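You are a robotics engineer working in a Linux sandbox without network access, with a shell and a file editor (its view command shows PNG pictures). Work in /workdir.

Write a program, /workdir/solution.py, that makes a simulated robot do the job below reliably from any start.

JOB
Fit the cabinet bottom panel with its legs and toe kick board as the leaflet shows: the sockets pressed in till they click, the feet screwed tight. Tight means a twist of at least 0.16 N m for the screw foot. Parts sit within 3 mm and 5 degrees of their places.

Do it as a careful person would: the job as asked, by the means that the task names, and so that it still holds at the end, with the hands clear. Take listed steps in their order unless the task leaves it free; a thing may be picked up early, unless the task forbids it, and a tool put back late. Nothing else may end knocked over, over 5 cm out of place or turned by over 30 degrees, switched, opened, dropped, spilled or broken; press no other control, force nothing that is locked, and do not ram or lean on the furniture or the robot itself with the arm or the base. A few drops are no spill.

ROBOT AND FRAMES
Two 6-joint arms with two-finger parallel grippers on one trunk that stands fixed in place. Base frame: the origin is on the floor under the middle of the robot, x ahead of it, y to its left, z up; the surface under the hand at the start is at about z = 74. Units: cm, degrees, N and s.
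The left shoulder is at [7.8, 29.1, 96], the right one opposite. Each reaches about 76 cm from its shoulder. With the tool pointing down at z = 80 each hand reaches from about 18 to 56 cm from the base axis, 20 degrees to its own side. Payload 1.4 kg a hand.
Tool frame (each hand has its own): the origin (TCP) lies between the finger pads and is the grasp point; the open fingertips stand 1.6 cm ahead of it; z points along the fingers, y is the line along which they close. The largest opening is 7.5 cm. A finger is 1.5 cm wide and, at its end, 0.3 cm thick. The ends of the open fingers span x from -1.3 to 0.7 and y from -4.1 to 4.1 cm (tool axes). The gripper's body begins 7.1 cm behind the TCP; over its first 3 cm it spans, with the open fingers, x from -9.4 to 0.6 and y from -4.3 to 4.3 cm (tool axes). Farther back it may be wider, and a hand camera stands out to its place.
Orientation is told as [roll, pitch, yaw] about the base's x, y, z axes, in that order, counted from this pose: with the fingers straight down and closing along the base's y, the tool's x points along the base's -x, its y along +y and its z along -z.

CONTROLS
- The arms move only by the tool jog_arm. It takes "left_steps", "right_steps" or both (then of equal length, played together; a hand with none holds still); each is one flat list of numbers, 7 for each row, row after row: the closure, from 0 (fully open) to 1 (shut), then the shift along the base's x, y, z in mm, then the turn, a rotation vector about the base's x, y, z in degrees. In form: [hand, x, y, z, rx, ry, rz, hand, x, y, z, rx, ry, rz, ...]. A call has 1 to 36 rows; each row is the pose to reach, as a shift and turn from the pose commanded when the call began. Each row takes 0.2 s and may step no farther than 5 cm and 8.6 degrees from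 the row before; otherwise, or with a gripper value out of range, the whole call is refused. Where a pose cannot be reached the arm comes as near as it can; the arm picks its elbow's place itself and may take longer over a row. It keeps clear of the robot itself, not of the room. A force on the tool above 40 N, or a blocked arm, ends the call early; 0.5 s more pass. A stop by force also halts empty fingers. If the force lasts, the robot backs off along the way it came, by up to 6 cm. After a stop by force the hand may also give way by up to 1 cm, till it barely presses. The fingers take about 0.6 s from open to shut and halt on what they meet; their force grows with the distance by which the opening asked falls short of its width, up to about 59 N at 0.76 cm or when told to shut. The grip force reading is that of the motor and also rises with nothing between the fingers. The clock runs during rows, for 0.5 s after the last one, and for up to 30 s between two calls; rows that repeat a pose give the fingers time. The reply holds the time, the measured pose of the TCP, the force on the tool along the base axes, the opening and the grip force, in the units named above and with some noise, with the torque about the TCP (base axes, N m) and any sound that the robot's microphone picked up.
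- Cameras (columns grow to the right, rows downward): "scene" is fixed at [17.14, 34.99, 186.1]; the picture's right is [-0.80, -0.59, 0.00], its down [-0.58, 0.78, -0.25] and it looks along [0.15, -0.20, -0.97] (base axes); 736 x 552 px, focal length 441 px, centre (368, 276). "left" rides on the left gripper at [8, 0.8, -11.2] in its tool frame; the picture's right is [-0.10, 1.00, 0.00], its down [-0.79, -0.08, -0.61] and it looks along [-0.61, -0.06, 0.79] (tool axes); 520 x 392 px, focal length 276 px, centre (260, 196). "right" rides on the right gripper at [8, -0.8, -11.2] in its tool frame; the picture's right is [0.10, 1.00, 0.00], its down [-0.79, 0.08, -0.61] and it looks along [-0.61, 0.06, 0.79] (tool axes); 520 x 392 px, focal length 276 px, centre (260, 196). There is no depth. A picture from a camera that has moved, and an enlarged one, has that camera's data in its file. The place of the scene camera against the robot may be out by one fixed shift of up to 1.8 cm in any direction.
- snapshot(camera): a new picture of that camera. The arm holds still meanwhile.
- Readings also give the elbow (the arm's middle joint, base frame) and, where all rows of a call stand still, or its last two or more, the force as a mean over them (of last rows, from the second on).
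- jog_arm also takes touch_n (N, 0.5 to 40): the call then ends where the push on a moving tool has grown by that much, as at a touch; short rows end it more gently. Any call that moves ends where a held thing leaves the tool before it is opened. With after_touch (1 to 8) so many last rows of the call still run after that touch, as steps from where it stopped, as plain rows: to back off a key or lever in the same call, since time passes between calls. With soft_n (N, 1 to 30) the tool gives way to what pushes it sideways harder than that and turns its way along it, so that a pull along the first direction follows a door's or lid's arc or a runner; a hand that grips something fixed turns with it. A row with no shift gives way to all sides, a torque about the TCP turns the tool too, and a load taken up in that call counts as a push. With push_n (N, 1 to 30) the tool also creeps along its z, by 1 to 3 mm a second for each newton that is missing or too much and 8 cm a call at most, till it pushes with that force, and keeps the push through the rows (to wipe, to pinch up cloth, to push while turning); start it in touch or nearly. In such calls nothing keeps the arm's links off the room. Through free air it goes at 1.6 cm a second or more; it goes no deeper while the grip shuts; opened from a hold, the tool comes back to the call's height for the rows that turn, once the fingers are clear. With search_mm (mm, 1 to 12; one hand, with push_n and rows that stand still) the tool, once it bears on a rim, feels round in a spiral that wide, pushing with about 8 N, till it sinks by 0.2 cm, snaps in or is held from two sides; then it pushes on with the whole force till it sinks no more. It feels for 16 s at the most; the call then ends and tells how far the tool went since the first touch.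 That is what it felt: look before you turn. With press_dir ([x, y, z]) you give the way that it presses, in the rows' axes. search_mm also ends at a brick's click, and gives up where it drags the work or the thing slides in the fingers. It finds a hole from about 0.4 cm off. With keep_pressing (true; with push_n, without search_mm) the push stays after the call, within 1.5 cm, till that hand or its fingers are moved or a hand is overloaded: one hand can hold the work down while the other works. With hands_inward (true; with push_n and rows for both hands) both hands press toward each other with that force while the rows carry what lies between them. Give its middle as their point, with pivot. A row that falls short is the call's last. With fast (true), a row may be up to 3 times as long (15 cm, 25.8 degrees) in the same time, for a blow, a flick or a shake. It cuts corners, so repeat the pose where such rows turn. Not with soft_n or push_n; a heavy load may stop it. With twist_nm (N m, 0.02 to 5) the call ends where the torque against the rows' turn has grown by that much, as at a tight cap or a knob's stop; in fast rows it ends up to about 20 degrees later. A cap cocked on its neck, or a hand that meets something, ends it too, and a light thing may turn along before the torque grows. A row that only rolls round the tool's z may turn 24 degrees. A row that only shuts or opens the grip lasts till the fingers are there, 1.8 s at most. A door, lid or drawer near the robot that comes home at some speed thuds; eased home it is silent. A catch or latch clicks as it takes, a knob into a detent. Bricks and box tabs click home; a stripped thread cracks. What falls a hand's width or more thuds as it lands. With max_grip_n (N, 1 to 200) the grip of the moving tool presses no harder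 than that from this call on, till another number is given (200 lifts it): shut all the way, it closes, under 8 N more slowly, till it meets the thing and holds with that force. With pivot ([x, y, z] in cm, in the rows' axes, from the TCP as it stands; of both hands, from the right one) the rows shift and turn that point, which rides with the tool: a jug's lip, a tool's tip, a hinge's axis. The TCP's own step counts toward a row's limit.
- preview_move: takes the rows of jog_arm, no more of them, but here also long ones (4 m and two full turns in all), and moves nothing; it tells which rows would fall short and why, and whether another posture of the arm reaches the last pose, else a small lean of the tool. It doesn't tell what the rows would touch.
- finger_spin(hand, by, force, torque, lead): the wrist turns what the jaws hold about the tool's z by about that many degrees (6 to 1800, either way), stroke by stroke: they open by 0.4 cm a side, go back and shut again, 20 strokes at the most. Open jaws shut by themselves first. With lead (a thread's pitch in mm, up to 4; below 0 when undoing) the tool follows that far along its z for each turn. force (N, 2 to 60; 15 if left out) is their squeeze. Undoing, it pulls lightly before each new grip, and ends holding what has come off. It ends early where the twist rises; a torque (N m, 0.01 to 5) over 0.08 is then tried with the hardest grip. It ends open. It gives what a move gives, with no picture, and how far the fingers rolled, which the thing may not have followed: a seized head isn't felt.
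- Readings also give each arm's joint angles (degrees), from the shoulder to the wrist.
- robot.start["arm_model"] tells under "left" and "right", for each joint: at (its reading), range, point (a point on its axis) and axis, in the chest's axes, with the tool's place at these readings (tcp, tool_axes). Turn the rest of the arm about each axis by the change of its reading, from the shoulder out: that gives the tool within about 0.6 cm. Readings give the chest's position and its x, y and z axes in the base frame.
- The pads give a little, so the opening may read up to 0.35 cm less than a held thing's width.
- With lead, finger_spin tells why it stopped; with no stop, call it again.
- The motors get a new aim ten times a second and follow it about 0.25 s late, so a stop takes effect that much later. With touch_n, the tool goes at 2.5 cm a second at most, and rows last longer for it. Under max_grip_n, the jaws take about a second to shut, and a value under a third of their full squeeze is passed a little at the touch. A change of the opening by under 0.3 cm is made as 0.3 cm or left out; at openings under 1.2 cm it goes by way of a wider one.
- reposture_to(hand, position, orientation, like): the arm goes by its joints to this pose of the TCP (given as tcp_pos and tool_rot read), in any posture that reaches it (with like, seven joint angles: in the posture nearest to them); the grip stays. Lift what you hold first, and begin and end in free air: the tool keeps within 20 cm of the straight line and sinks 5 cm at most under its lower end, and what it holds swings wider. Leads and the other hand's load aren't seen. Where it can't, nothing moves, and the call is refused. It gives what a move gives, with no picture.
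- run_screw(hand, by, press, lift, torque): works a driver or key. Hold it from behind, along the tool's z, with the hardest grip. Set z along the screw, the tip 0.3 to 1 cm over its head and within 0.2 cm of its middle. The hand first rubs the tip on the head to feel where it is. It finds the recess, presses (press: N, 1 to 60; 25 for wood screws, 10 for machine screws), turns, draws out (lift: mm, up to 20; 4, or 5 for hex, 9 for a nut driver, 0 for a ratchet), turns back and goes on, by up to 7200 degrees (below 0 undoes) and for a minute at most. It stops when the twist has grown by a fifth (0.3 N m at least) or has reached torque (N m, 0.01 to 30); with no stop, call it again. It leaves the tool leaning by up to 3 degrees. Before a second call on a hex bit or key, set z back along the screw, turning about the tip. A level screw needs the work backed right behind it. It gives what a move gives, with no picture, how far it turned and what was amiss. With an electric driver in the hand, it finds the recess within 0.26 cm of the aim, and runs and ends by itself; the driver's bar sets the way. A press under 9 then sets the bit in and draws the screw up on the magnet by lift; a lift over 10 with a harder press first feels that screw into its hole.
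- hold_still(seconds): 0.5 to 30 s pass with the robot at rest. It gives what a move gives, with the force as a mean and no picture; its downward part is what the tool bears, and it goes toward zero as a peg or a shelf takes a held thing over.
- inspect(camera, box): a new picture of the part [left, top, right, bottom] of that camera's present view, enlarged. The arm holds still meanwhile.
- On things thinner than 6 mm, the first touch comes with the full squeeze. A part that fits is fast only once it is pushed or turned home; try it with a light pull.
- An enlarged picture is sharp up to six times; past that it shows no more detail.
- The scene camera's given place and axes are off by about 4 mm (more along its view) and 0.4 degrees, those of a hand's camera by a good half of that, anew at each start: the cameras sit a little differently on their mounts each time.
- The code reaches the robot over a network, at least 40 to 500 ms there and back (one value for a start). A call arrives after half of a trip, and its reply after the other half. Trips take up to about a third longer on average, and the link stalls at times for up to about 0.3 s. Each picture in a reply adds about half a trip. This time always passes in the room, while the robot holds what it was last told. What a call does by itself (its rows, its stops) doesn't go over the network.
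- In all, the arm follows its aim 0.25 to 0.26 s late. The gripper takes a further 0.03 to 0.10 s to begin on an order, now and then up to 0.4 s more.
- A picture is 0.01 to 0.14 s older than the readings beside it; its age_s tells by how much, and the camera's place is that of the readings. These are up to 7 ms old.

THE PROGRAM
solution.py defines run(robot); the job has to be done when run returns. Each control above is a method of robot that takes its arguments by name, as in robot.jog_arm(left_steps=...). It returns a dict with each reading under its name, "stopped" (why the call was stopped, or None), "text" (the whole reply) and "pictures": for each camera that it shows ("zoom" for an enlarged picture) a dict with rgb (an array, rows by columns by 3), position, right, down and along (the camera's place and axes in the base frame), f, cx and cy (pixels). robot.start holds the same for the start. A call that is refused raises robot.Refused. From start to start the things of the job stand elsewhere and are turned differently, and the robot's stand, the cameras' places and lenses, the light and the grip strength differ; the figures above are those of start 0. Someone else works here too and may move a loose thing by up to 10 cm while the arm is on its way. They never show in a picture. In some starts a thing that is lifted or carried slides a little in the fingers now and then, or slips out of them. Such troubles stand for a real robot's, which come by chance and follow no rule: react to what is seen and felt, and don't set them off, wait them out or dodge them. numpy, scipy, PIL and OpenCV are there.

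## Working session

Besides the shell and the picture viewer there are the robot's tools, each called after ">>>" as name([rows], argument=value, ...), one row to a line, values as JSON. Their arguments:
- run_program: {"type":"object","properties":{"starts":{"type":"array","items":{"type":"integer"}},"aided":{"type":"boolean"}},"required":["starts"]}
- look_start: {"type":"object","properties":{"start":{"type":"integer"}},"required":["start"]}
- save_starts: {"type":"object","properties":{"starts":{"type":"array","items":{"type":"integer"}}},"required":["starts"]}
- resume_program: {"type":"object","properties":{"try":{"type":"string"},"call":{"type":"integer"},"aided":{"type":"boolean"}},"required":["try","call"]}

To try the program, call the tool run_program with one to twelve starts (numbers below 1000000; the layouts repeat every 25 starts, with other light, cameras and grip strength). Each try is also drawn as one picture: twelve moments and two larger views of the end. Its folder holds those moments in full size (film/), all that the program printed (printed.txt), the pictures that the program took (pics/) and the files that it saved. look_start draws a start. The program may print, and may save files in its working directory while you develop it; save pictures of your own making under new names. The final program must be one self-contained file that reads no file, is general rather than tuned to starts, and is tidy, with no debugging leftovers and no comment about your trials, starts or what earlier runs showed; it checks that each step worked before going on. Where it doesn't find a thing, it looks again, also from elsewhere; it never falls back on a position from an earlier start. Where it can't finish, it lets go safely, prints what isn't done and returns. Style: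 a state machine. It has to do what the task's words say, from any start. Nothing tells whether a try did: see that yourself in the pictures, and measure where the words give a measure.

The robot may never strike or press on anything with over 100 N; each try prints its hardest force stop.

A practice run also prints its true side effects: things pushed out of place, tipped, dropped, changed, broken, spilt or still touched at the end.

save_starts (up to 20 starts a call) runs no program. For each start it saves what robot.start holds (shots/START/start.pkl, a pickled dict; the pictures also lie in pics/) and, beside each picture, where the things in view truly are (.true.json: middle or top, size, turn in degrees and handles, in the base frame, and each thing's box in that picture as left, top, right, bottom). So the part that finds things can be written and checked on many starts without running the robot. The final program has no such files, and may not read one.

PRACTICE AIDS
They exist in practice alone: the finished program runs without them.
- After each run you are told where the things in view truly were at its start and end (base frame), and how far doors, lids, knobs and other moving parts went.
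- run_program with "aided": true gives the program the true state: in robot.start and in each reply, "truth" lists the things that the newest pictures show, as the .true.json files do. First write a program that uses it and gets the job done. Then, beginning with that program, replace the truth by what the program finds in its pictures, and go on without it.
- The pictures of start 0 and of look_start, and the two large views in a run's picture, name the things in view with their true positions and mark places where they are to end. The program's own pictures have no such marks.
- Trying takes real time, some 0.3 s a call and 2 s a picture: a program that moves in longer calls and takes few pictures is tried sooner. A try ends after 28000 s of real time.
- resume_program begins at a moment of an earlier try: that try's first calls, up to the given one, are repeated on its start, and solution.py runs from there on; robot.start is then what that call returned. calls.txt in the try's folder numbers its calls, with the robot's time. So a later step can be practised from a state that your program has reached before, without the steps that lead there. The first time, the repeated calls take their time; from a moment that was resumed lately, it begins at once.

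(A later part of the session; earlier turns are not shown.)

```bash
cd /workdir && wc -l src/*.py dev/*.py && cat dev/mk.sh && cat src/70_job.py
```

```text
    18 src/00_head.py
    76 src/10_geometry.py
    94 src/20_shapes.py
    77 src/25_parts.py
   184 src/30_vision.py
   258 src/40_arm.py
   242 src/50_plan.py
   145 src/60_survey.py
   291 src/65_world.py
   203 src/68_grip.py
   739 src/70_job.py
   112 dev/base0.py
    60 dev/cal1.py
    31 dev/cal2.py
     7 dev/data.py
   105 dev/dbg.py
    42 dev/dims.py
    15 dev/dims2.py
    29 dev/dims3.py
    24 dev/e1.py
    30 dev/e2.py
    33 dev/e3.py
    18 dev/e4.py
    16 dev/e5.py
     7 dev/ed.py
    21 dev/exp_land.py
    15 dev/fing.py
    11 dev/fr.py
    10 dev/fr2.py
    33 dev/guard.py
    20 dev/kin0.py
    27 dev/lib.py
    28 dev/log.py
    26 dev/m_panel.py
    74 dev/mock.py
     9 dev/t1.py
    10 dev/t_ik.py
    85 dev/x0.py
    39 dev/x1.py
    19 dev/x2.py
    31 dev/x3.py
    11 dev/x4.py
    35 dev/x5.py
  3360 total
#!/bin/bash
# usage: mk.sh "left=11, t=900"
cd /workdir; (cat src/*.py dev/dbg.py; echo "STOP.update($1)"; cat dev/guard.py) > solution.py; python -m py_compile solution.py && echo built; python -m pyflakes solution.py 2>/dev/null | head


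# ---------------------------------------------------------------- the job

State = Enum('State', 'FIND_PANEL CALIBRATE SURVEY CHOOSE READ_TENON MEASURE_BOARD APPROACH GRASP CARRY SET_DOWN '
                      'LINE_UP ENTER PRESS_HOME VERIFY SCREW COMB HANG TRUE_BOARD VERIFY_BOARD RECOVER FINISH DONE')
STEPS = ([(kind, station) for kind in (SOCKETS, LEGS) for station in range(4)] + [(CLIPS, 2), (CLIPS, 3)]
         + [(FEET, station) for station in range(4)] + [(BOARDS, 2)])
UNDERNEATH = {'leg': 'socket', 'clip': 'leg', 'foot': 'leg'}
MOST_SETBACKS, MOST_STATES, MOST_SEARCHES, MOST_ENTRIES = 25, 1200, 3, 6
TIGHT_TWIST = 0.4
CLIP_TRUST = 0.75                                       # how much the clips' turn tells of where the board stands


class Job:
    """The state machine: each state is a method that returns the next state."""

    def __init__(self, robot):
        self.robot, self.scene = robot, SceneCamera(robot)
        self.arms = [Arm(robot, 'left'), Arm(robot, 'right')]
        self.world, self.steps, self.calibrated = None, list(STEPS), []
        self.arm, self.part, self.move, self.grip = self.arms[0], None, None, None
        self.searches, self.entries, self.setbacks, self.trouble = 0, 0, 0, ''
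        self.lost_at, self.views, self.board_error = None, [], 0.0

    def run(self, state=State.FIND_PANEL):
        for count in itertools.count():
            debug('==', state.name, self.steps[:1] and (self.steps[0][0].name, self.steps[0][1]))
            checkpoint(self, state)
            if state is State.DONE:
                return
            if count == MOST_STATES:
                state = self.give_up('it takes too many tries')
            try:
                state = getattr(self, state.name.lower())()
            except (Setback, self.robot.Refused) as trouble:
                debug('SETBACK', trouble)
                self.setbacks += 1
                if state is State.FINISH:
                    self.report()
                    return
                state = State.RECOVER if self.setbacks < MOST_SETBACKS else self.give_up(str(trouble))

    def give_up(self, reason):
        self.trouble = reason
        return State.FINISH

    def report(self):
        for kind, station in self.steps:
            print(f'Not done: {kind.name}' + ('' if kind is BOARDS else f' at station {station + 1}'))
        print(f'Gave up: {self.trouble}' if self.steps else 'All parts are fitted.')

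    # ---- getting about

    def obstacles(self):
        return self.world.obstacles(self.grip and self.grip.part)

    def park(self, arm):
        if not arm.parked:
            arm.open_to(FULL_OPENING)
            travel(arm, arm.parking, self.obstacles())
            arm.parked = True

    def use(self, arm):
        """One arm works at a time."""
        self.park(self.arms[1 - self.arms.index(arm)])
        self.arm = arm

    def look_at(self, point, distances=(34, 40), slant=20, bearing=None, across=np.zeros(3)):
        """A hand camera's view of a point, about slant degrees off the vertical; None if neither hand gets there.

        bearing: the side from which to look.  across: a direction that is to lie along the picture's width.
        """
        for arm in sorted(self.calibrated, key=lambda arm: -arm.side * point[1] - 10 * (arm is self.arm)):
            tools = viewpoints(arm, point, distances, self.obstacles(), TABLE_Z + 16)
            if len(tools):
                cameras, joints = tools @ camera_in_tool(arm.side), arm.joints_near(tools)
                rays = cameras[:, :3, 3] - point
                wanted = UP if bearing is None else (rot_about('z', bearing) @ rot_about('y', slant))[:, 2]
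                costs = (np.maximum(np.degrees(np.arccos(0.9999 * unit(rays) @ wanted)), slant * (bearing is None)) - norm(rays) / 2
                         + abs(joints - arm.joints).max(1) / 5 + abs(joints[:, 5]) / 8 - 200 * abs(cameras[:, :3, 0] @ across))
                self.use(arm)
                arm.open_to(FULL_OPENING)
                travel(arm, tools[costs.argmin()], self.obstacles())
                return arm.look()
        return None

    def scene_view(self, point):
        """The scene camera's enlarged view round a point, with the arms marked as hiding things."""
        view = self.scene.zoom(point, 44)
        for arm in self.arms:
            arm.mark_in(view)
        return view

    def see_panel(self, view):
        """The panel's pose as this view has it, or None; the world follows if it has moved."""
        world = self.world
        things = world.things(self.grip and self.grip.part) + ([(self.part.kind.shape, self.grip.frame)] if self.grip else [])
        hidden = view.mask(things, 3)
        found = fit(view, PANEL, world.panel, [0.3, 0.3, 0.2, 0.25, 0.25, 0.5], hidden, 0.7)
        if found.support < 0.6:
            guess, _ = best_match(view, PANEL, turned(PANEL, world.panel, range(-12, 13, 3)), 10, hidden)
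            wide = fit(view, PANEL, upright(guess, PANEL_Z), [1, 1, 0.2, 0.25, 0.25, 3], hidden, 1.2)
            found = wide if wide.support > found.support + 0.15 else found
        debug('  panel', step_between(world.panel, found.frame), '%.2f %.2f %.2f' % found[2:])
        keep('panel', view, [(PANEL, found.frame)], hidden)
        if found.support < 0.35:
            return None
        world.place_panel(found.frame)
        return found.frame

    def see_board(self, view, guess):
        """The board's pose near its seat, as this view has it against the panel; None if it doesn't show."""
        if self.see_panel(view) is None:
            return None
        hidden = self.world.hiding(view, BOARD, guess, self.part)
        start, _ = best_match(view, BOARD, [guess @ pose([along, 0, 0]) for along in sorted(np.arange(-9, 9.1, 0.5), key=abs)], 0.7, hidden)
        found = fit(view, BOARD, start, [1, 0.5, 0.03, 0.2, 0.2, 1.5], hidden, 0.7, guess[:3, :3])
        debug('  board', step_between(guess, found.frame), '%.2f %.2f %.2f' % found[2:], step_between(self.world.seats(BOARDS, 2)[0], found.frame), truth_all(self))
        keep('board', view, [(BOARD, found.frame), (PANEL, self.world.panel)], hidden)
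        return found.frame @ pose([-self.board_error, 0, 0]) if shows_there(found, BOARDS) and found.support > 0.5 else None

    def clip_turn(self, view, clip, station):
        """By how much the clip at a station is turned off the front."""
        seat, angles = self.world.seats(CLIPS, station)[0], np.arange(-60, 61, 3)
        hidden = self.world.hiding(view, CLIP, seat, clip)
        scores = [match(view, CLIP, seat @ turn('z', angle), 0, hidden)[0] - abs(angle) / 2000 for angle in angles]
        found = fit(view, CLIP, seat @ turn('z', angles[np.argmax(scores)]), [0.1, 0.1, 0.05, 0.2, 0.2, 3], hidden, 0.3)
        keep('turn', view, [(CLIP, found.frame)], hidden)
        debug('  turn', angles[np.argmax(scores)], '%.1f' % wrapped(yaw_of(found.frame) - yaw_of(seat)), '%.2f %.2f' % (max(scores), max(scores) - scores[20]))
        return wrapped(yaw_of(found.frame) - yaw_of(seat))

    def lose(self, part, view=None):
        if part in self.world.loose:
            self.world.loose.remove(part)
        self.world.missed.append(part)
        self.lost_at, self.views = part.middle, [view] if view else []
        return State.SURVEY

    # ---- finding out where things are

    def find_panel(self):
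        for attempt in range(4):
            for arm in self.arms:
                arm.reposture(joints_for(arm.side, turn('z', 8 * attempt * arm.side) @ arm.parking))
                arm.parked = True
            panel = self.scene.find_panel()
            if panel is not None:
                self.world = World(panel)
                return State.CALIBRATE
        return self.give_up('the panel is not to be seen')

    def calibrate(self):
        for arm in self.arms:
            if arm not in self.calibrated:
                self.use(arm)
                if not calibrate(arm, self.world.panel, self.obstacles()):
                    self.world = None
                    raise Setback(f'the {arm.name} camera does not find the panel')
                self.calibrated.append(arm)
        return State.SURVEY

    def survey(self):
        """Looks over the table till all things are found, beginning where the last one was lost."""
        world, first = self.world, self.world.fixtures[1][0] is UNSEEN
        points = [world.panel[:3, 3] + [x, side * y, 0] for side in (-1, 1) for x, y in ((-12, 17), (12, 17), (12, 41), (-12, 41))]
        views, self.views = self.views, []
        if first:
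            views = [view for view in map(self.look_at, points) if view]
            for arm in self.arms:
                self.park(arm)
            views.append(self.scene.look())
            world.find_table(views)
            world.find_leaflet(views[-1])
            world.update(views)
        start = world.panel[:3, 3] if self.lost_at is None else self.lost_at
        points += [start] * 2 + [world.panel[:3, 3] + [x, y, 0] for x, y in ((-18, 0), (17, 0), (0, 28), (0, -28), (0, 54), (0, -54))]
        for count, point in enumerate(sorted(points, key=lambda point: norm(point - start))):
            if not any(world.missing(kind) for kind, _ in self.steps):
                break
            view = self.look_at(point, (26, 32), 25 + 8 * self.searches, 100 * self.searches + 180 * count + 90)
            if view:
                views = views[-5:] + [view]
                self.see_panel(view)
                if len(views) > 1:
                    world.update(views)
        self.searches = self.searches + 1 if any(world.missing(kind) for kind, _ in self.steps) else 0
        self.lost_at = None
        show_world(self, views)
        return State.CHOOSE

    def read_tenon(self):
        """Finds how a standing leg's tenon is turned, from its holder or from the side."""
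        part, world = self.part, self.world
        if part.sunk and world.parts(HOLDERS[0]):
            part.frame = upright(pose(part.frame[:3, 3], world.parts(HOLDERS[0])[0].frame[:3, :3]), part.frame[2, 3])
            part.examined = True
            return State.CHOOSE
        point, choices, others = apply(part.frame, [0, 0, 1.5]), [], world.things(part) + world.supports()
        sights = apply(part.frame, [[x, y, 0.3] for x, y in rectangle(1.8, 1.8)] + [[0, 0, 5]])
        for arm in self.arms:
            tools = viewpoints(arm, point, (20, 25, 30, 36), self.obstacles(), TABLE_Z + 9)
            for tool, eye in zip(tools, (tools @ camera_in_tool(arm.side))[:, :3, 3]):
                slant = np.degrees(np.arccos(unit(eye - point)[2]))
                blocked = np.any([shape.blocks(apply(inv(at), eye), apply(inv(at), sights), norm(sights - eye) - 0.5) for shape, at in others], 0)
                choices.append((max(52 - slant, 0) + abs(arm.joints_near(tool) - arm.joints).max() / 10 + norm(eye - point) / 5 + 25 * blocked.sum()
                                + 8 * (arm is not self.move.arm) + 20 * sum(norm(eye - tried) < 12 for tried in part.read_from), arm, tool, eye))
        if not choices:
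            part.out_of_sight = True
            return State.CHOOSE
        _, arm, tool, eye = min(choices, key=lambda choice: choice[0])
        self.use(arm)
        arm.open_to(FULL_OPENING)
        travel(arm, tool, self.obstacles())
        view = arm.zoom(arm.look(), part.middle, 11)
        found = read_tenon(view, part.frame, world.hiding(view, LEG, part.frame, part))
        debug('  tenon', step_between(part.frame, found.frame), yaw_of(found.frame), '%.2f %.2f %.2f' % found[2:], truth_of(self, part))
        keep('tenon', view, [(LEG, found.frame)])
        if found.score >= 0.35:
            part.frame = upright(found.frame, part.frame[2, 3]) if lean_of(found.frame) < 4 else found.frame
        elif not part.confirmed:
            return self.lose(part, view)
        part.read_from.append(eye)
        part.examined = found.support > 0.6 or len(part.read_from) > 2
        return State.CHOOSE

    def measure_board(self):
        """Finds the board's ends and the side with the brackets, from above."""
        part, world, tries = self.part, self.world, len(self.part.read_from)
        bearing = yaw_of(part.frame) + 180 * tries + 90 if tries else None
        view = self.look_at(part.middle + 4 * UP, (28, 33, 38), 12 * bool(tries), bearing, part.frame[:3, 0]) or self.scene_view(part.middle)
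        hidden = world.hiding(view, BOARD, part.frame, part)
        guess, _ = best_match(view, BOARD, turned(BOARD, part.frame, range(-6, 7, 2)), 6, hidden)
        found = fit(view, BOARD, guess, [1, 1, 0.5, 0.2, 0.2, 8], hidden, 0.8)
        debug('  measure', step_between(part.frame, found.frame), '%.2f %.2f %.2f' % found[2:], apply(found.frame, BOARD.middle), truth_of(self, part))
        keep('measure', view, [(BOARD, found.frame)], hidden)
        if shows_there(found, BOARDS):
            part.frame = upright(found.frame, max(found.frame[2, 3], TABLE_Z))
        elif not part.confirmed:
            return self.lose(part, view)
        part.frame, plain = world.facing([view], part)
        debug('  yaw %.1f' % yaw_of(part.frame))
        part.read_from.append(view.eye)
        part.examined = (plain > 0.5 and found.cover > 0.85) or tries > 1
        if part.examined and not part.set_downs:
            world.lumps.append((LUMP, upright(part.frame, TABLE_Z)))
        return State.CHOOSE

    # ---- moving a part

    def choose(self):
        """Decides which part is moved next, with which hand, and where to."""
        if not self.steps:
            return State.FINISH
        world, (kind, station) = self.world, self.steps[0]
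        if (kind.name, station) in world.fitted:
            self.part = world.fitted[kind.name, station]
            return State.SCREW
        if not world.parts(kind):
            return State.SURVEY if self.searches < MOST_SEARCHES else self.give_up(f'no {kind.name} is to be found')
< truncated lines 309-491 >
...nner at each try."""
        grip, kind, entry, tries = self.grip, self.part.kind, self.grip.entry, self.entries
        yaw = {'socket': 2 + tries / 2, 'leg': 6 + tries}.get(kind.name, 0)
        ways, grip.arm.heard = grip.dips(self.obstacles()), ''
        way = ways[tries // 2 % len(ways)]
        if kind is not FEET or grip.feel_rim(-1.25 * way):
            if tries >= MOST_ENTRIES:
                raise Setback(f'the {kind.name} does not go in')
            if tries % 2:
                grip.spiral((0.9 + 0.06 * tries, 0.3), (1, 2), yaw, 33)
            elif kind is SOCKETS or (kind is FEET and not tries):
                grip.spiral((0.15 + 0.08 * tries, 0.6), (0, 3), yaw, 24)
            else:
                grip.tilt_in(way, yaw)
                if grip.offset[2] > entry.inside:
                    grip.spiral((0.6, 0.3), (2, 2), yaw, 14)
        if norm(grip.offset[:2]) < 1.0:
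            grip.press(max(grip.offset[2] - 0.3, entry.touch - 1), entry.force, place=(0, 0) if kind is FEET else None)
        inside = grip.offset[2] < entry.inside and norm(grip.offset[:2]) < 0.9 and (kind is not FEET or grip.offset[2] > 0.6)
        debug('  ENTRY', kind.name, tries, '%.2f' % grip.offset[2], 'IN' if inside else 'OUT', grip.arm.heard)
        return State.PRESS_HOME if inside or (kind is SOCKETS and (tries or grip.arm.heard)) else self.draw_back()

    def draw_back(self):
        """Lifts the part off its hole for another try."""
        self.grip.press(self.grip.entry.touch + (0.8 if self.part.kind is FEET else 1.3), 0, 8)
        self.entries += 1
        if self.entries > MOST_ENTRIES + 1:
            raise Setback(f'the {self.part.kind.name} does not go home')
        return State.LINE_UP

    def press_home(self):
        grip, kind = self.grip, self.part.kind
        if kind is SOCKETS:
            for force in (18, 23, 27, 31, 35) if grip.offset[2] < grip.entry.inside else (18, 25):
                if grip.arm.aim_known and not grip.arm.heard:
                    grip.press(grip.offset[2], force)
            if not grip.arm.heard:
                return self.draw_back()
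        elif kind is not FEET:
            for force in (2, 2, 2, 2, 4, 7, 11):
                if grip.offset[2] > 0.25:
                    grip.press(max(grip.offset[2] - 2, -0.2), force)
            if grip.offset[2] > 0.45:
                if kind is LEGS:
                    grip.take_anew()
                return self.draw_back()
        if kind is CLIPS:
            self.true_clip()
        grip.let_go()
        self.grip = None
        return State.VERIFY

    def true_clip(self):
        """Turns the held clip till its eye points straight to the front."""
        grip, world = self.grip, self.world
        for _ in range(4):
            view = grip.arm.look()
            grip.refit(view, world)
            self.see_panel(view)
            error = wrapped(yaw_of(grip.frame) - yaw_of(world.panel) - 180)
            debug('  clip error %.1f' % error, truth_of(self, grip.part, grip.frame))
            if abs(error) < 0.7:
                return
            grip.goal = grip.goal @ turn('z', -error)
            grip.press(grip.offset[2], 0.5, 2)

    def verify(self):
        """Looks whether the part sits on its seat."""
        part, world, (kind, station) = self.part, self.world, self.steps[0]
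        seat, clicked = inv(world.panel) @ self.move.target, kind is SOCKETS and self.arm.heard
        raised = pose(1.25 * UP * (kind is FEET))
        for bearing in (None, 90, -90):
            view = self.arm.look() if bearing is None else self.look_at(part.middle, (26, 32), 45, bearing)
            if view:
                self.see_panel(view)
                part.frame, part.sunk = world.panel @ seat @ raised, bool(kind.sunk)
                askew = self.clip_turn(view, part, station) if kind is CLIPS else 0
                part.frame = part.frame @ turn('z', askew)
                score, weight = world.evidence([view], part.shape, part.frame, part)
                debug('  verify %.2f %.2f' % (score, weight), part.middle, truth_of(self, part))
                keep('verify', view, [(kind.shape, part.frame)])
                if score > 0.45 and 3.5 < abs(askew) < 30 and bearing is None and part.failures < 2:
                    part.failures, part.seated = part.failures + 1, True
                    return State.GRASP
                if clicked or score > 0.45:
                    world.loose.remove(part)
                    world.fitted[kind.name, station] = part
                    if kind is not FEET:
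                        self.steps.pop(0)
                    return State.CHOOSE
        return self.lose(part)

    def screw(self):
        """Turns a foot in, stroke by stroke, and tightens it."""
        part, world, (kind, station) = self.part, self.world, self.steps[0]
        arm, grips = choose_stroke(self.arms, part.frame, world.obstacles(part))
        if not arm:
            choice = self.clear_way([part])
            if not choice:
                return self.give_up('there is no room to turn a foot')
            self.part, self.move = choice
            return State.APPROACH
        hold, point = FEET.holds[0], part.frame[:3, 3]
        self.use(arm)
        arm.open_to(hold.width + hold.play)
        travel(arm, backed_off(part.frame @ grips[0]), self.obstacles())
        view = arm.look()
        self.see_panel(view)
        hidden = world.hiding(view, part.shape, part.frame, part)
        found = fit(view, part.shape, part.frame, [0.3, 0.3, 0.2, 1, 1, 0.1], hidden, 0.6)
        debug('  stroke', arm.name, 7.5 * (len(grips) - 1), 'tilt %.0f' % lean_of(grips[0] @ turn('x', 180)), step_between(part.frame, found.frame), '%.2f %.2f %.2f' % found[2:])
        keep('foot', view, [(FOOT, found.frame)], hidden)
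        foot = shifted(part.frame, (found.frame[:3, 3] - part.frame[:3, 3]) * [0.5, 0.5, 0] * (found.support > 0.5))
        lowest = world.seats(kind, station)[0][2, 3]

        def aims(tools, force):
            return [arm.aim_for(foot @ tool, -force * UP, foot[:3, 3]) for tool in tools]

        arm.line(backed_off(foot @ grips[0], 0.5), foot @ grips[0])
        free_twist, turns = 0.1, 0.0
        while turns < 9:
            arm.work_fingers(0)
            if not grips_something(arm, hold):
                raise Setback('the fingers missed the foot')
            stopped = arm.play(aims(grips[1:], 3), twist_nm=0.25)
            reached = int(np.argmin([norm(step_between(foot @ grip, arm.tool)[3:]) for grip in grips]))
            turns += reached * 7.5 / 360
            debug('  turned %.2f' % turns, 'twist', arm.twist, step_between(foot @ grips[reached], arm.tool), 'F %.1f' % arm.pressing(), arm.width, stopped and stopped[:60])
            if stopped and self.tighten(foot, max(TIGHT_TWIST, free_twist + 0.28)):
                arm.work_fingers(hold.width + hold.play)
                arm.line(backed_off(arm.tool))
                part.frame = shifted(part.frame, (lowest - part.frame[2, 3]) * UP)
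                self.steps.pop(0)
                return State.CHOOSE
            free_twist = free_twist if stopped else arm.twist
            part.frame = shifted(part.frame, -min(0.2 * reached * 7.5 / 360, part.frame[2, 3] - lowest) * UP)
            foot[2, 3] = part.frame[2, 3]
            arm.open_to(6.0)
            arm.play(aims([grips[reached]] * 2, 0))
            if arm.play(aims(grips[reached::-2], 0) + aims(grips[:1], 0), fast=True):
                raise Setback('the hand was stopped on its way round the foot')
            arm.settle()
        del world.fitted[kind.name, station]
        world.loose.append(part)
        raise Setback('the foot does not get tight')

    def tighten(self, foot, twist):
        """Turns the held foot on by single degrees; whether the twist has come up."""
        arm = self.arm
        tool, point = arm.tool, pose(foot[:3, 3])
        for angle in range(1, 22):
            arm.play([arm.aim_for(point @ turn('z', -angle) @ inv(point) @ tool, -min(4 * angle, 8) * UP, foot[:3, 3])])
            debug('  tighten', angle, arm.twist, 'F %.1f' % arm.pressing(), step_between(tool, arm.tool))
            if arm.twist >= twist:
                arm.play([arm.joints_at(arm.tool)] * 2)
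                return True
        return False

    # ---- hanging the board

    def follow_board(self):
        """Takes from the scene camera how the board lies in the fingers, since the hand's camera sees neither end."""
        grip = self.grip
        frame = self.see_board(self.scene_view(self.world.panel[:3, 3] + 4 * UP), grip.frame)
        if frame is not None:
            grip.held = inv(self.arm.tool) @ frame
        grip.goal = self.world.seats(BOARDS, 2)[0]

    def comb(self):
        """Strokes both clips parallel with the board's pins, from one side and then from the other."""
        grip, sweep = self.grip, BOARDS.sweep
        self.arm.settle()
        grip.move_by([sweep, 0.2, 2.6])
        self.follow_board()
        grip.move_by([sweep, 0.4, 2.4], [sweep, 0.4, 0.6])
        grip.stand_level()
        self.follow_board()
        grip.move_by([sweep, 0.4, 0.6], [PIN_GAP - 0.2, 0, 0.6])
        eyes = grip.place[0] - PIN_GAP
        grip.move_by([2, 0, 0.6], [2, 0, 2.4], [-sweep, 0, 2.4], [-sweep, 0.4, 0.6], [eyes + 0.3 - PIN_GAP, 0, 0.6])
        return State.HANG

    def hang(self):
        """Sets the pins on the inner rims of the eyes and draws them outward till they drop in."""
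        grip, entry = self.grip, self.grip.entry
        eyes = grip.place[0] + PIN_GAP
        inward, low = 0.15 + 0.1 * (self.entries % 4), entry.touch - 0.6
        grip.move_by([eyes - 2, 0, 0.6], [eyes - 2, 0, 2.6], [eyes, inward, 2.6], [eyes, inward, 2.1], [eyes, inward, 1.7])
        debug('  over', truth_now(self))
        grip.push(np.linspace([eyes, inward, 1.7], [eyes, inward, low], 6), np.outer([0, 0, 0, 0, 0.3, 0.7], -entry.force * UP))
        if grip.place[2] > entry.inside:
            grip.push(np.linspace([eyes, inward, low], [eyes, -1.2, low], 12), np.outer(np.tile([1, 0.2], 6), -entry.force * UP))
        if grip.place[2] < entry.inside and grip.place[1] > -0.7:
            for force in (1, 2, 2, 4):
                if grip.place[2] > 0.2:
                    grip.push(np.linspace(grip.place, [grip.place[0], 0, -0.2], 4), [-force * UP] * 4)
        debug('  HANG', self.entries, grip.place, truth_now(self))
        return State.TRUE_BOARD if grip.place[2] < 0.3 and grip.place[1] > -0.7 else self.lift_board()

    def lift_board(self):
        self.grip.move_by([*self.grip.place[:2], 2.6])
        self.entries += 1
        if self.entries > MOST_ENTRIES:
            raise Setback('the pins do not go into the eyes')
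        return State.COMB

    def true_board(self):
        """Swings the board on its clips till it stands flush with the panel's ends."""
        grip = self.grip
        grip.move_by([0, 0, 0.4])
        self.follow_board()
        for _ in range(6):
            grip.push([[0, 0, 0]] * 3, np.outer([0, 0.5, 0.5], -UP))
            if abs(grip.place[0]) < 0.07 and abs(grip.place[1]) < 0.12:
                break
            grip.move_by([0, 0, 0.4])
        debug('  TRUED', grip.place, grip.offset[3:], truth_now(self))
        grip.let_go()
        self.grip = None
        return State.VERIFY_BOARD

    def verify_board(self):
        """Looks, with the hands clear, whether the board stands on its seat and both eyes lie under its pins."""
        part, world = self.part, self.world
        for arm in self.arms:
            self.park(arm)
        part.frame, view = world.seats(BOARDS, 2)[0], self.scene_view(world.panel[:3, 3] + 4 * UP)
        frame = self.see_board(view, part.frame)
        if frame is None:
            return self.lose(part)
        part.frame, part.examined = frame, True
        along, across, *_, askew = step_between(np.eye(4), inv(world.seats(BOARDS, 2)[0]) @ frame)
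        turns = [self.clip_turn(view, world.fitted['clip', station], station) for station in (2, 3)]
        part.seated = max(np.abs(turns)) < 12 and abs(across) < 0.4
        if part.seated:
            along += self.board_error
            self.board_error = CLIP_TRUST * (along - EYE_X * np.radians(np.mean(turns)))
            along -= self.board_error
        debug('  VERIFY %.2f %.2f %.2f error %.2f' % (along, across, askew, self.board_error), np.array(turns), truth_all(self))
        if part.seated and abs(along) < min(0.11 + 0.03 * part.failures, 0.25) and abs(across) < 0.22 and abs(askew) < 1.2:
            world.loose.remove(part)
            world.fitted['board', 2] = part
            self.steps.pop(0)
            return State.CHOOSE
        part.failures, self.setbacks = part.failures + 1, self.setbacks + 1
        part.seated &= part.failures % 4 > 0
        return State.CHOOSE if self.setbacks < MOST_SETBACKS else self.give_up('the board does not stay in its place')

    # ---- after a setback, and at the end

    def recover(self):
        """Gets the hand clear; a part that it still holds is put back, one that it has lost is looked for."""
        arm, grip, part = self.arm, self.grip, self.part
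        if grip and grips_something(arm, grip.hold):
            part.failures, grip.mishaps = part.failures + 1, grip.mishaps + 1
            arm.settle()
            if grip.mishaps < 4:
                arm.line(shifted(arm.tool, LIFT * UP))
                self.redirect(direct=False)
                return State.CARRY
            if grip.mishaps < 6:
                grip.lower()
        self.grip, arm.weight = None, 0.0
        if grip:
            part.frame = grip.frame
        arm.work_fingers(min(max(arm.width, self.move.hold.width if self.move else 0) + 1.5, FULL_OPENING))
        arm.line(backed_off(arm.tool, 0.7 if arm.tool[2, 3] < TABLE_Z + 14 else 0.1))
        arm.reposture(arm.aim)
        if not self.world:
            self.calibrated = []
            return State.FIND_PANEL
        if len(self.calibrated) < 2:
            return State.CALIBRATE
        if part not in self.world.loose:
            return State.CHOOSE
        if self.move.final and norm((part.frame - self.move.target)[:2, 3]) < 2.5:
            arm.heard = ''
            return State.VERIFY_BOARD if part.kind is BOARDS else State.VERIFY
        return self.lose(part)

    def finish(self):
        """Puts down what a hand still holds, takes the hands clear and tells what is left to do."""
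        if self.grip:
            grip, self.grip.goal = self.grip, self.part.frame
            travel(grip.arm, grip.tool_for(LIFT), self.obstacles(), grip.load)
            grip.press(0, 2, 8, (0, 0))
            grip.let_go()
            self.grip = None
        if self.world:
            for arm in self.arms:
                self.park(arm)
        self.report()
        return State.DONE


def run(robot):
    Job(robot).run()
```

```bash
cd /workdir && sed -n 222,430p src/70_job.py
```

```text
            return self.lose(part, view)
        part.read_from.append(eye)
        part.examined = found.support > 0.6 or len(part.read_from) > 2
        return State.CHOOSE

    def measure_board(self):
        """Finds the board's ends and the side with the brackets, from above."""
        part, world, tries = self.part, self.world, len(self.part.read_from)
        bearing = yaw_of(part.frame) + 180 * tries + 90 if tries else None
        view = self.look_at(part.middle + 4 * UP, (28, 33, 38), 12 * bool(tries), bearing, part.frame[:3, 0]) or self.scene_view(part.middle)
        hidden = world.hiding(view, BOARD, part.frame, part)
        guess, _ = best_match(view, BOARD, turned(BOARD, part.frame, range(-6, 7, 2)), 6, hidden)
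        found = fit(view, BOARD, guess, [1, 1, 0.5, 0.2, 0.2, 8], hidden, 0.8)
        debug('  measure', step_between(part.frame, found.frame), '%.2f %.2f %.2f' % found[2:], apply(found.frame, BOARD.middle), truth_of(self, part))
        keep('measure', view, [(BOARD, found.frame)], hidden)
        if shows_there(found, BOARDS):
            part.frame = upright(found.frame, max(found.frame[2, 3], TABLE_Z))
        elif not part.confirmed:
            return self.lose(part, view)
        part.frame, plain = world.facing([view], part)
        debug('  yaw %.1f' % yaw_of(part.frame))
        part.read_from.append(view.eye)
        part.examined = (plain > 0.5 and found.cover > 0.85) or tries > 1
        if part.examined and not part.set_downs:
            world.lumps.append((LUMP, upright(part.frame, TABLE_Z)))
        return State.CHOOSE

    # ---- moving a part

    def choose(self):
        """Decides which part is moved next, with which hand, and where to."""
        if not self.steps:
            return State.FINISH
        world, (kind, station) = self.world, self.steps[0]
        if (kind.name, station) in world.fitted:
            self.part = world.fitted[kind.name, station]
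            return State.SCREW
        if not world.parts(kind):
            return State.SURVEY if self.searches < MOST_SEARCHES else self.give_up(f'no {kind.name} is to be found')
        choice = (kind is LEGS and self.rescue()) or world.best_move(self.arms, world.parts(kind), world.seats(kind, station))
        choice = choice or self.clear_way(world.parts(kind))
        if not choice:
            self.searches += 1
            if self.searches > MOST_SEARCHES:
                return self.give_up(f'no {kind.name} can be reached')
            return [self.lose(part) for part in world.parts(kind)][0]
        self.part, self.move = choice
        debug('  move', self.part.kind.name, self.part.middle, 'lean %.0f' % lean_of(self.part.frame), self.part.sunk, self.move.arm.name, self.move.hold[:4], 'tilt %.0f cost %.1f' % (lean_of(self.part.frame @ self.move.grip @ turn('x', 180)), self.move.cost), self.move.final, self.move.target[:3, 3])
        if self.move.final and kind is LEGS and not self.part.examined:
            return State.READ_TENON
        return State.MEASURE_BOARD if self.part.kind is BOARDS and not self.part.examined else State.APPROACH

    def rescue(self):
        """A part that has to be brought forward before the legs stand in the way, and its move."""
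        for part in self.world.loose:
            if part.kind.holds and not part.handy:
                part.handy = part.set_downs > 1 or not self.world.endangered(self.arms, part)
                move = not part.handy and self.world.aside(self.arms, part, self.world.obstacles(part))
                if move:
                    return part, move
        return None

    def clear_way(self, wanted):
        """A thing that lies close to one of the wanted parts, and the move that takes it aside."""
        def gap(other):
            return min(norm(apply(other.frame, other.kind.shape.points) - part.middle).min() for part in wanted if part is not other)

        others = [other for other in self.world.loose if other.kind.holds and [other] != wanted and other.set_downs < 3]
        for other in sorted(others, key=gap):
            move = gap(other) < 14 and self.world.aside(self.arms, other, self.world.obstacles(other))
            if move:
                return other, move
        return None

    def approach(self):
        """Brings the hand before the part and makes sure that it still lies there."""
        part, move, world = self.part, self.move, self.world
        self.use(move.arm)
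        move.arm.open_to(move.hold.width + move.hold.play)
        travel(move.arm, backed_off(part.frame @ move.grip), self.obstacles())
        view, before = move.arm.look(), part.frame
        hidden = world.hiding(view, part.shape, part.frame, part)
        guess, _ = best_match(view, part.shape, [before], 1.5, hidden)
        if part.kind is BOARDS:
            guess = before @ pose([0, (inv(before) @ guess)[1, 3], 0])
            found = fit(view, BOARD, guess, [0.1, 1, 0.02, 0.5, 0.1, 4], hidden, 0.5, before[:3, :3])
        else:
            found = fit(view, part.shape, guess, ON_TABLE if lean_of(guess) % 170 < 3 else LYING, hidden)
        found = found._replace(frame=found.frame if part.kind.period else without_spin(found.frame, before))
        moved = step_between(before, found.frame)
        debug('  seen', moved, '%.2f %.2f %.2f' % found[2:], truth_of(self, part))
        keep('pick', view, [(part.shape, found.frame)], hidden)
        if found.cover > 0.2 and not shows_there(found, part.kind):
            return State.GRASP if part.confirmed else self.lose(part, view)
        part.frame = found.frame
        if norm(part.middle - apply(before, part.kind.shape.middle)) > 1.2 or norm(moved[3:]) > (3 if part.kind is BOARDS else 12):
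            part.examined, part.read_from = False, []
            return State.CHOOSE
        return State.GRASP

    def grasp(self):
        part, move, arm = self.part, self.move, self.arm
        tool, seated, part.seated = part.frame @ move.grip, part.seated, False
        arm.line(backed_off(tool, 0.5), tool)
        miss = step_between(tool, arm.tool)
        if norm(miss[:3]) < 0.8:
            arm.work_fingers(0)
        debug('  grasp', miss, arm.width, step_between(tool, arm.tool))
        if norm(miss[:3]) >= 0.8 or not grips_something(arm, move.hold):
            part.shunned.append(tool)
            raise Setback(f'the fingers missed the {part.kind.name}')
        self.grip, self.entries = Grip(move, part), 0
        if seated and move.final:
            return State.TRUE_BOARD if part.kind is BOARDS else State.PRESS_HOME
        if move.hold.pad == PAST_TIPS:
            arm.line(self.grip.tool_for())
            return State.SET_DOWN
        arm.line(shifted(tool, LIFT * UP))
        self.grip.check()
        debug('  lifted', step_between(shifted(tool, LIFT * UP), arm.tool), 'F %.1f' % arm.pressing())
        if arm.pressing() < -3:
            raise Setback(f'the {part.kind.name} does not come free')
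        part.sunk = False
        if part.kind is not BOARDS:
            self.grip.refit(arm.look(), self.world)
        return State.COMB if part.kind is BOARDS and move.final and norm(self.grip.place[:2]) < 3 else State.CARRY

    def redirect(self, direct):
        """Gives the held part a new goal: its seat (if direct), a stop, or else the place that it came from."""
        grip, part, world, (kind, station) = self.grip, self.part, self.world, self.steps[0]
        held = self.move._replace(grip=inv(grip.held))
        if part.kind is kind:
            _, move = world.best_move(self.arms, [part], world.seats(kind, station), held, direct) or (part, None)
        else:
            move = world.aside(self.arms, part, world.obstacles(part), held)
        self.move = move or held._replace(target=part.frame, final=False)
        grip.goal = self.move.target
        debug('  replanned', self.move.final, grip.goal[:3, 3])

    def carry(self):
        """Takes the part over its goal, or to a stop if it has slid so that the hand can't work there."""
        grip, arm = self.grip, self.grip.arm
        rise = self.part.kind.rise if self.move.final else LIFT
        tools, slid = grip.tool_for()[None], step_between(self.move.grip, inv(grip.held))
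        if (norm(slid[:3]) > 0.7 or norm(slid[3:]) > 8) and np.isinf(
                posture_costs(arm, tools, rise) + crowding_costs(arm, tools, [grip.hold], rise, self.obstacles())):
            self.redirect(direct=not self.part.failures)
            rise = self.part.kind.rise if self.move.final else LIFT
        tools = [shifted(grip.tool_by([self.part.kind.sweep * self.move.final, 0, 0]), (rise + more) * UP) for more in (2, 1.3, 0.6, 0)]
        tool = next((tool for tool in tools if joint_margin(arm.joints_near(tool)) > 12), tools[-1])
        travel(arm, tool, self.obstacles(), grip.load)
        grip.check()
        debug('  arrived', step_between(tool, arm.tool), arm.joints)
        if not self.move.final:
            return State.SET_DOWN
        return State.COMB if self.part.kind is BOARDS else State.LINE_UP

    def set_down(self):
        grip, part, world = self.grip, self.part, self.world
        if part.kind is BOARDS:
            grip.move_by([0, 0, 2], [0, 0, 0.6])
            grip.stand_level()
        elif grip.hold.pad != PAST_TIPS:
            grip.refit(grip.arm.look(), world)
            grip.arm.line(grip.tool_for(0.7))
            if grip.press(-0.1, 2, 5, (0, 0)) > 0.5 and len(world.lumps) < 5 and grip.goal is not part.frame:
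                world.lumps.append((LUMP, pose(apply(grip.goal, part.kind.shape.middle) * [1, 1, 0] + TABLE_Z * UP)))
                grip.arm.line(shifted(grip.arm.tool, LIFT * UP))
                self.redirect(direct=False)
                return State.CARRY
        grip.let_go()
        self.grip = None
        part.frame, part.sunk, part.shunned = grip.goal, False, []
        part.examined, part.read_from, part.out_of_sight = part.kind is BOARDS, [], False
        part.set_downs += 1
        view = self.arm.look()
        score, _ = world.evidence([view], part.shape, part.frame, part)
        debug('  put %.2f' % score, part.middle, truth_of(self, part))
        keep('put', view, [(part.shape, part.frame)])
        return State.CHOOSE if score > 0.5 or part.kind is BOARDS else self.lose(part, view)

    # ---- fitting a part

    def line_up(self):
        """Holds the part just over its seat, as a camera sees both."""
        grip, world, (kind, station) = self.grip, self.world, self.steps[0]
        seat, hover = inv(world.panel) @ self.move.target, grip.entry.touch + 0.6
        under = world.fitted.get((UNDERNEATH.get(kind.name), station))
        grip.arm.settle()
        for look in range(3):
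            view = grip.arm.look()
            grip.refit(view, world, doubtful=self.entries > 0)
            panel = self.see_panel(view)
            grip.goal = (world.panel if panel is None else panel) @ seat
            self.move = self.move._replace(target=world.panel @ seat)
            if under:
                grip.goal = shifted(grip.goal, self.mouth_shift(view, under, grip.goal))
            off = grip.offset - np.r_[hover * UP, 0, 0, 0]
            debug('  off', off, truth_of(self, grip.part, grip.frame))
            if look and norm(off[:3]) < 0.5 and norm(off[3:]) < 3:
                break
            if norm(off[:2]) > 1.5 and off[2] < 1.5:
                grip.arm.line(shifted(grip.arm.tool, 1.5 * UP))
                return State.CARRY
            grip.arm.line(*[grip.tool_for(hover + up) for up in (0.6 * off[2], 0)[int(off[2] < 1):]])
            grip.check()
        return State.ENTER

    def mouth_shift(self, view, under, goal):
```

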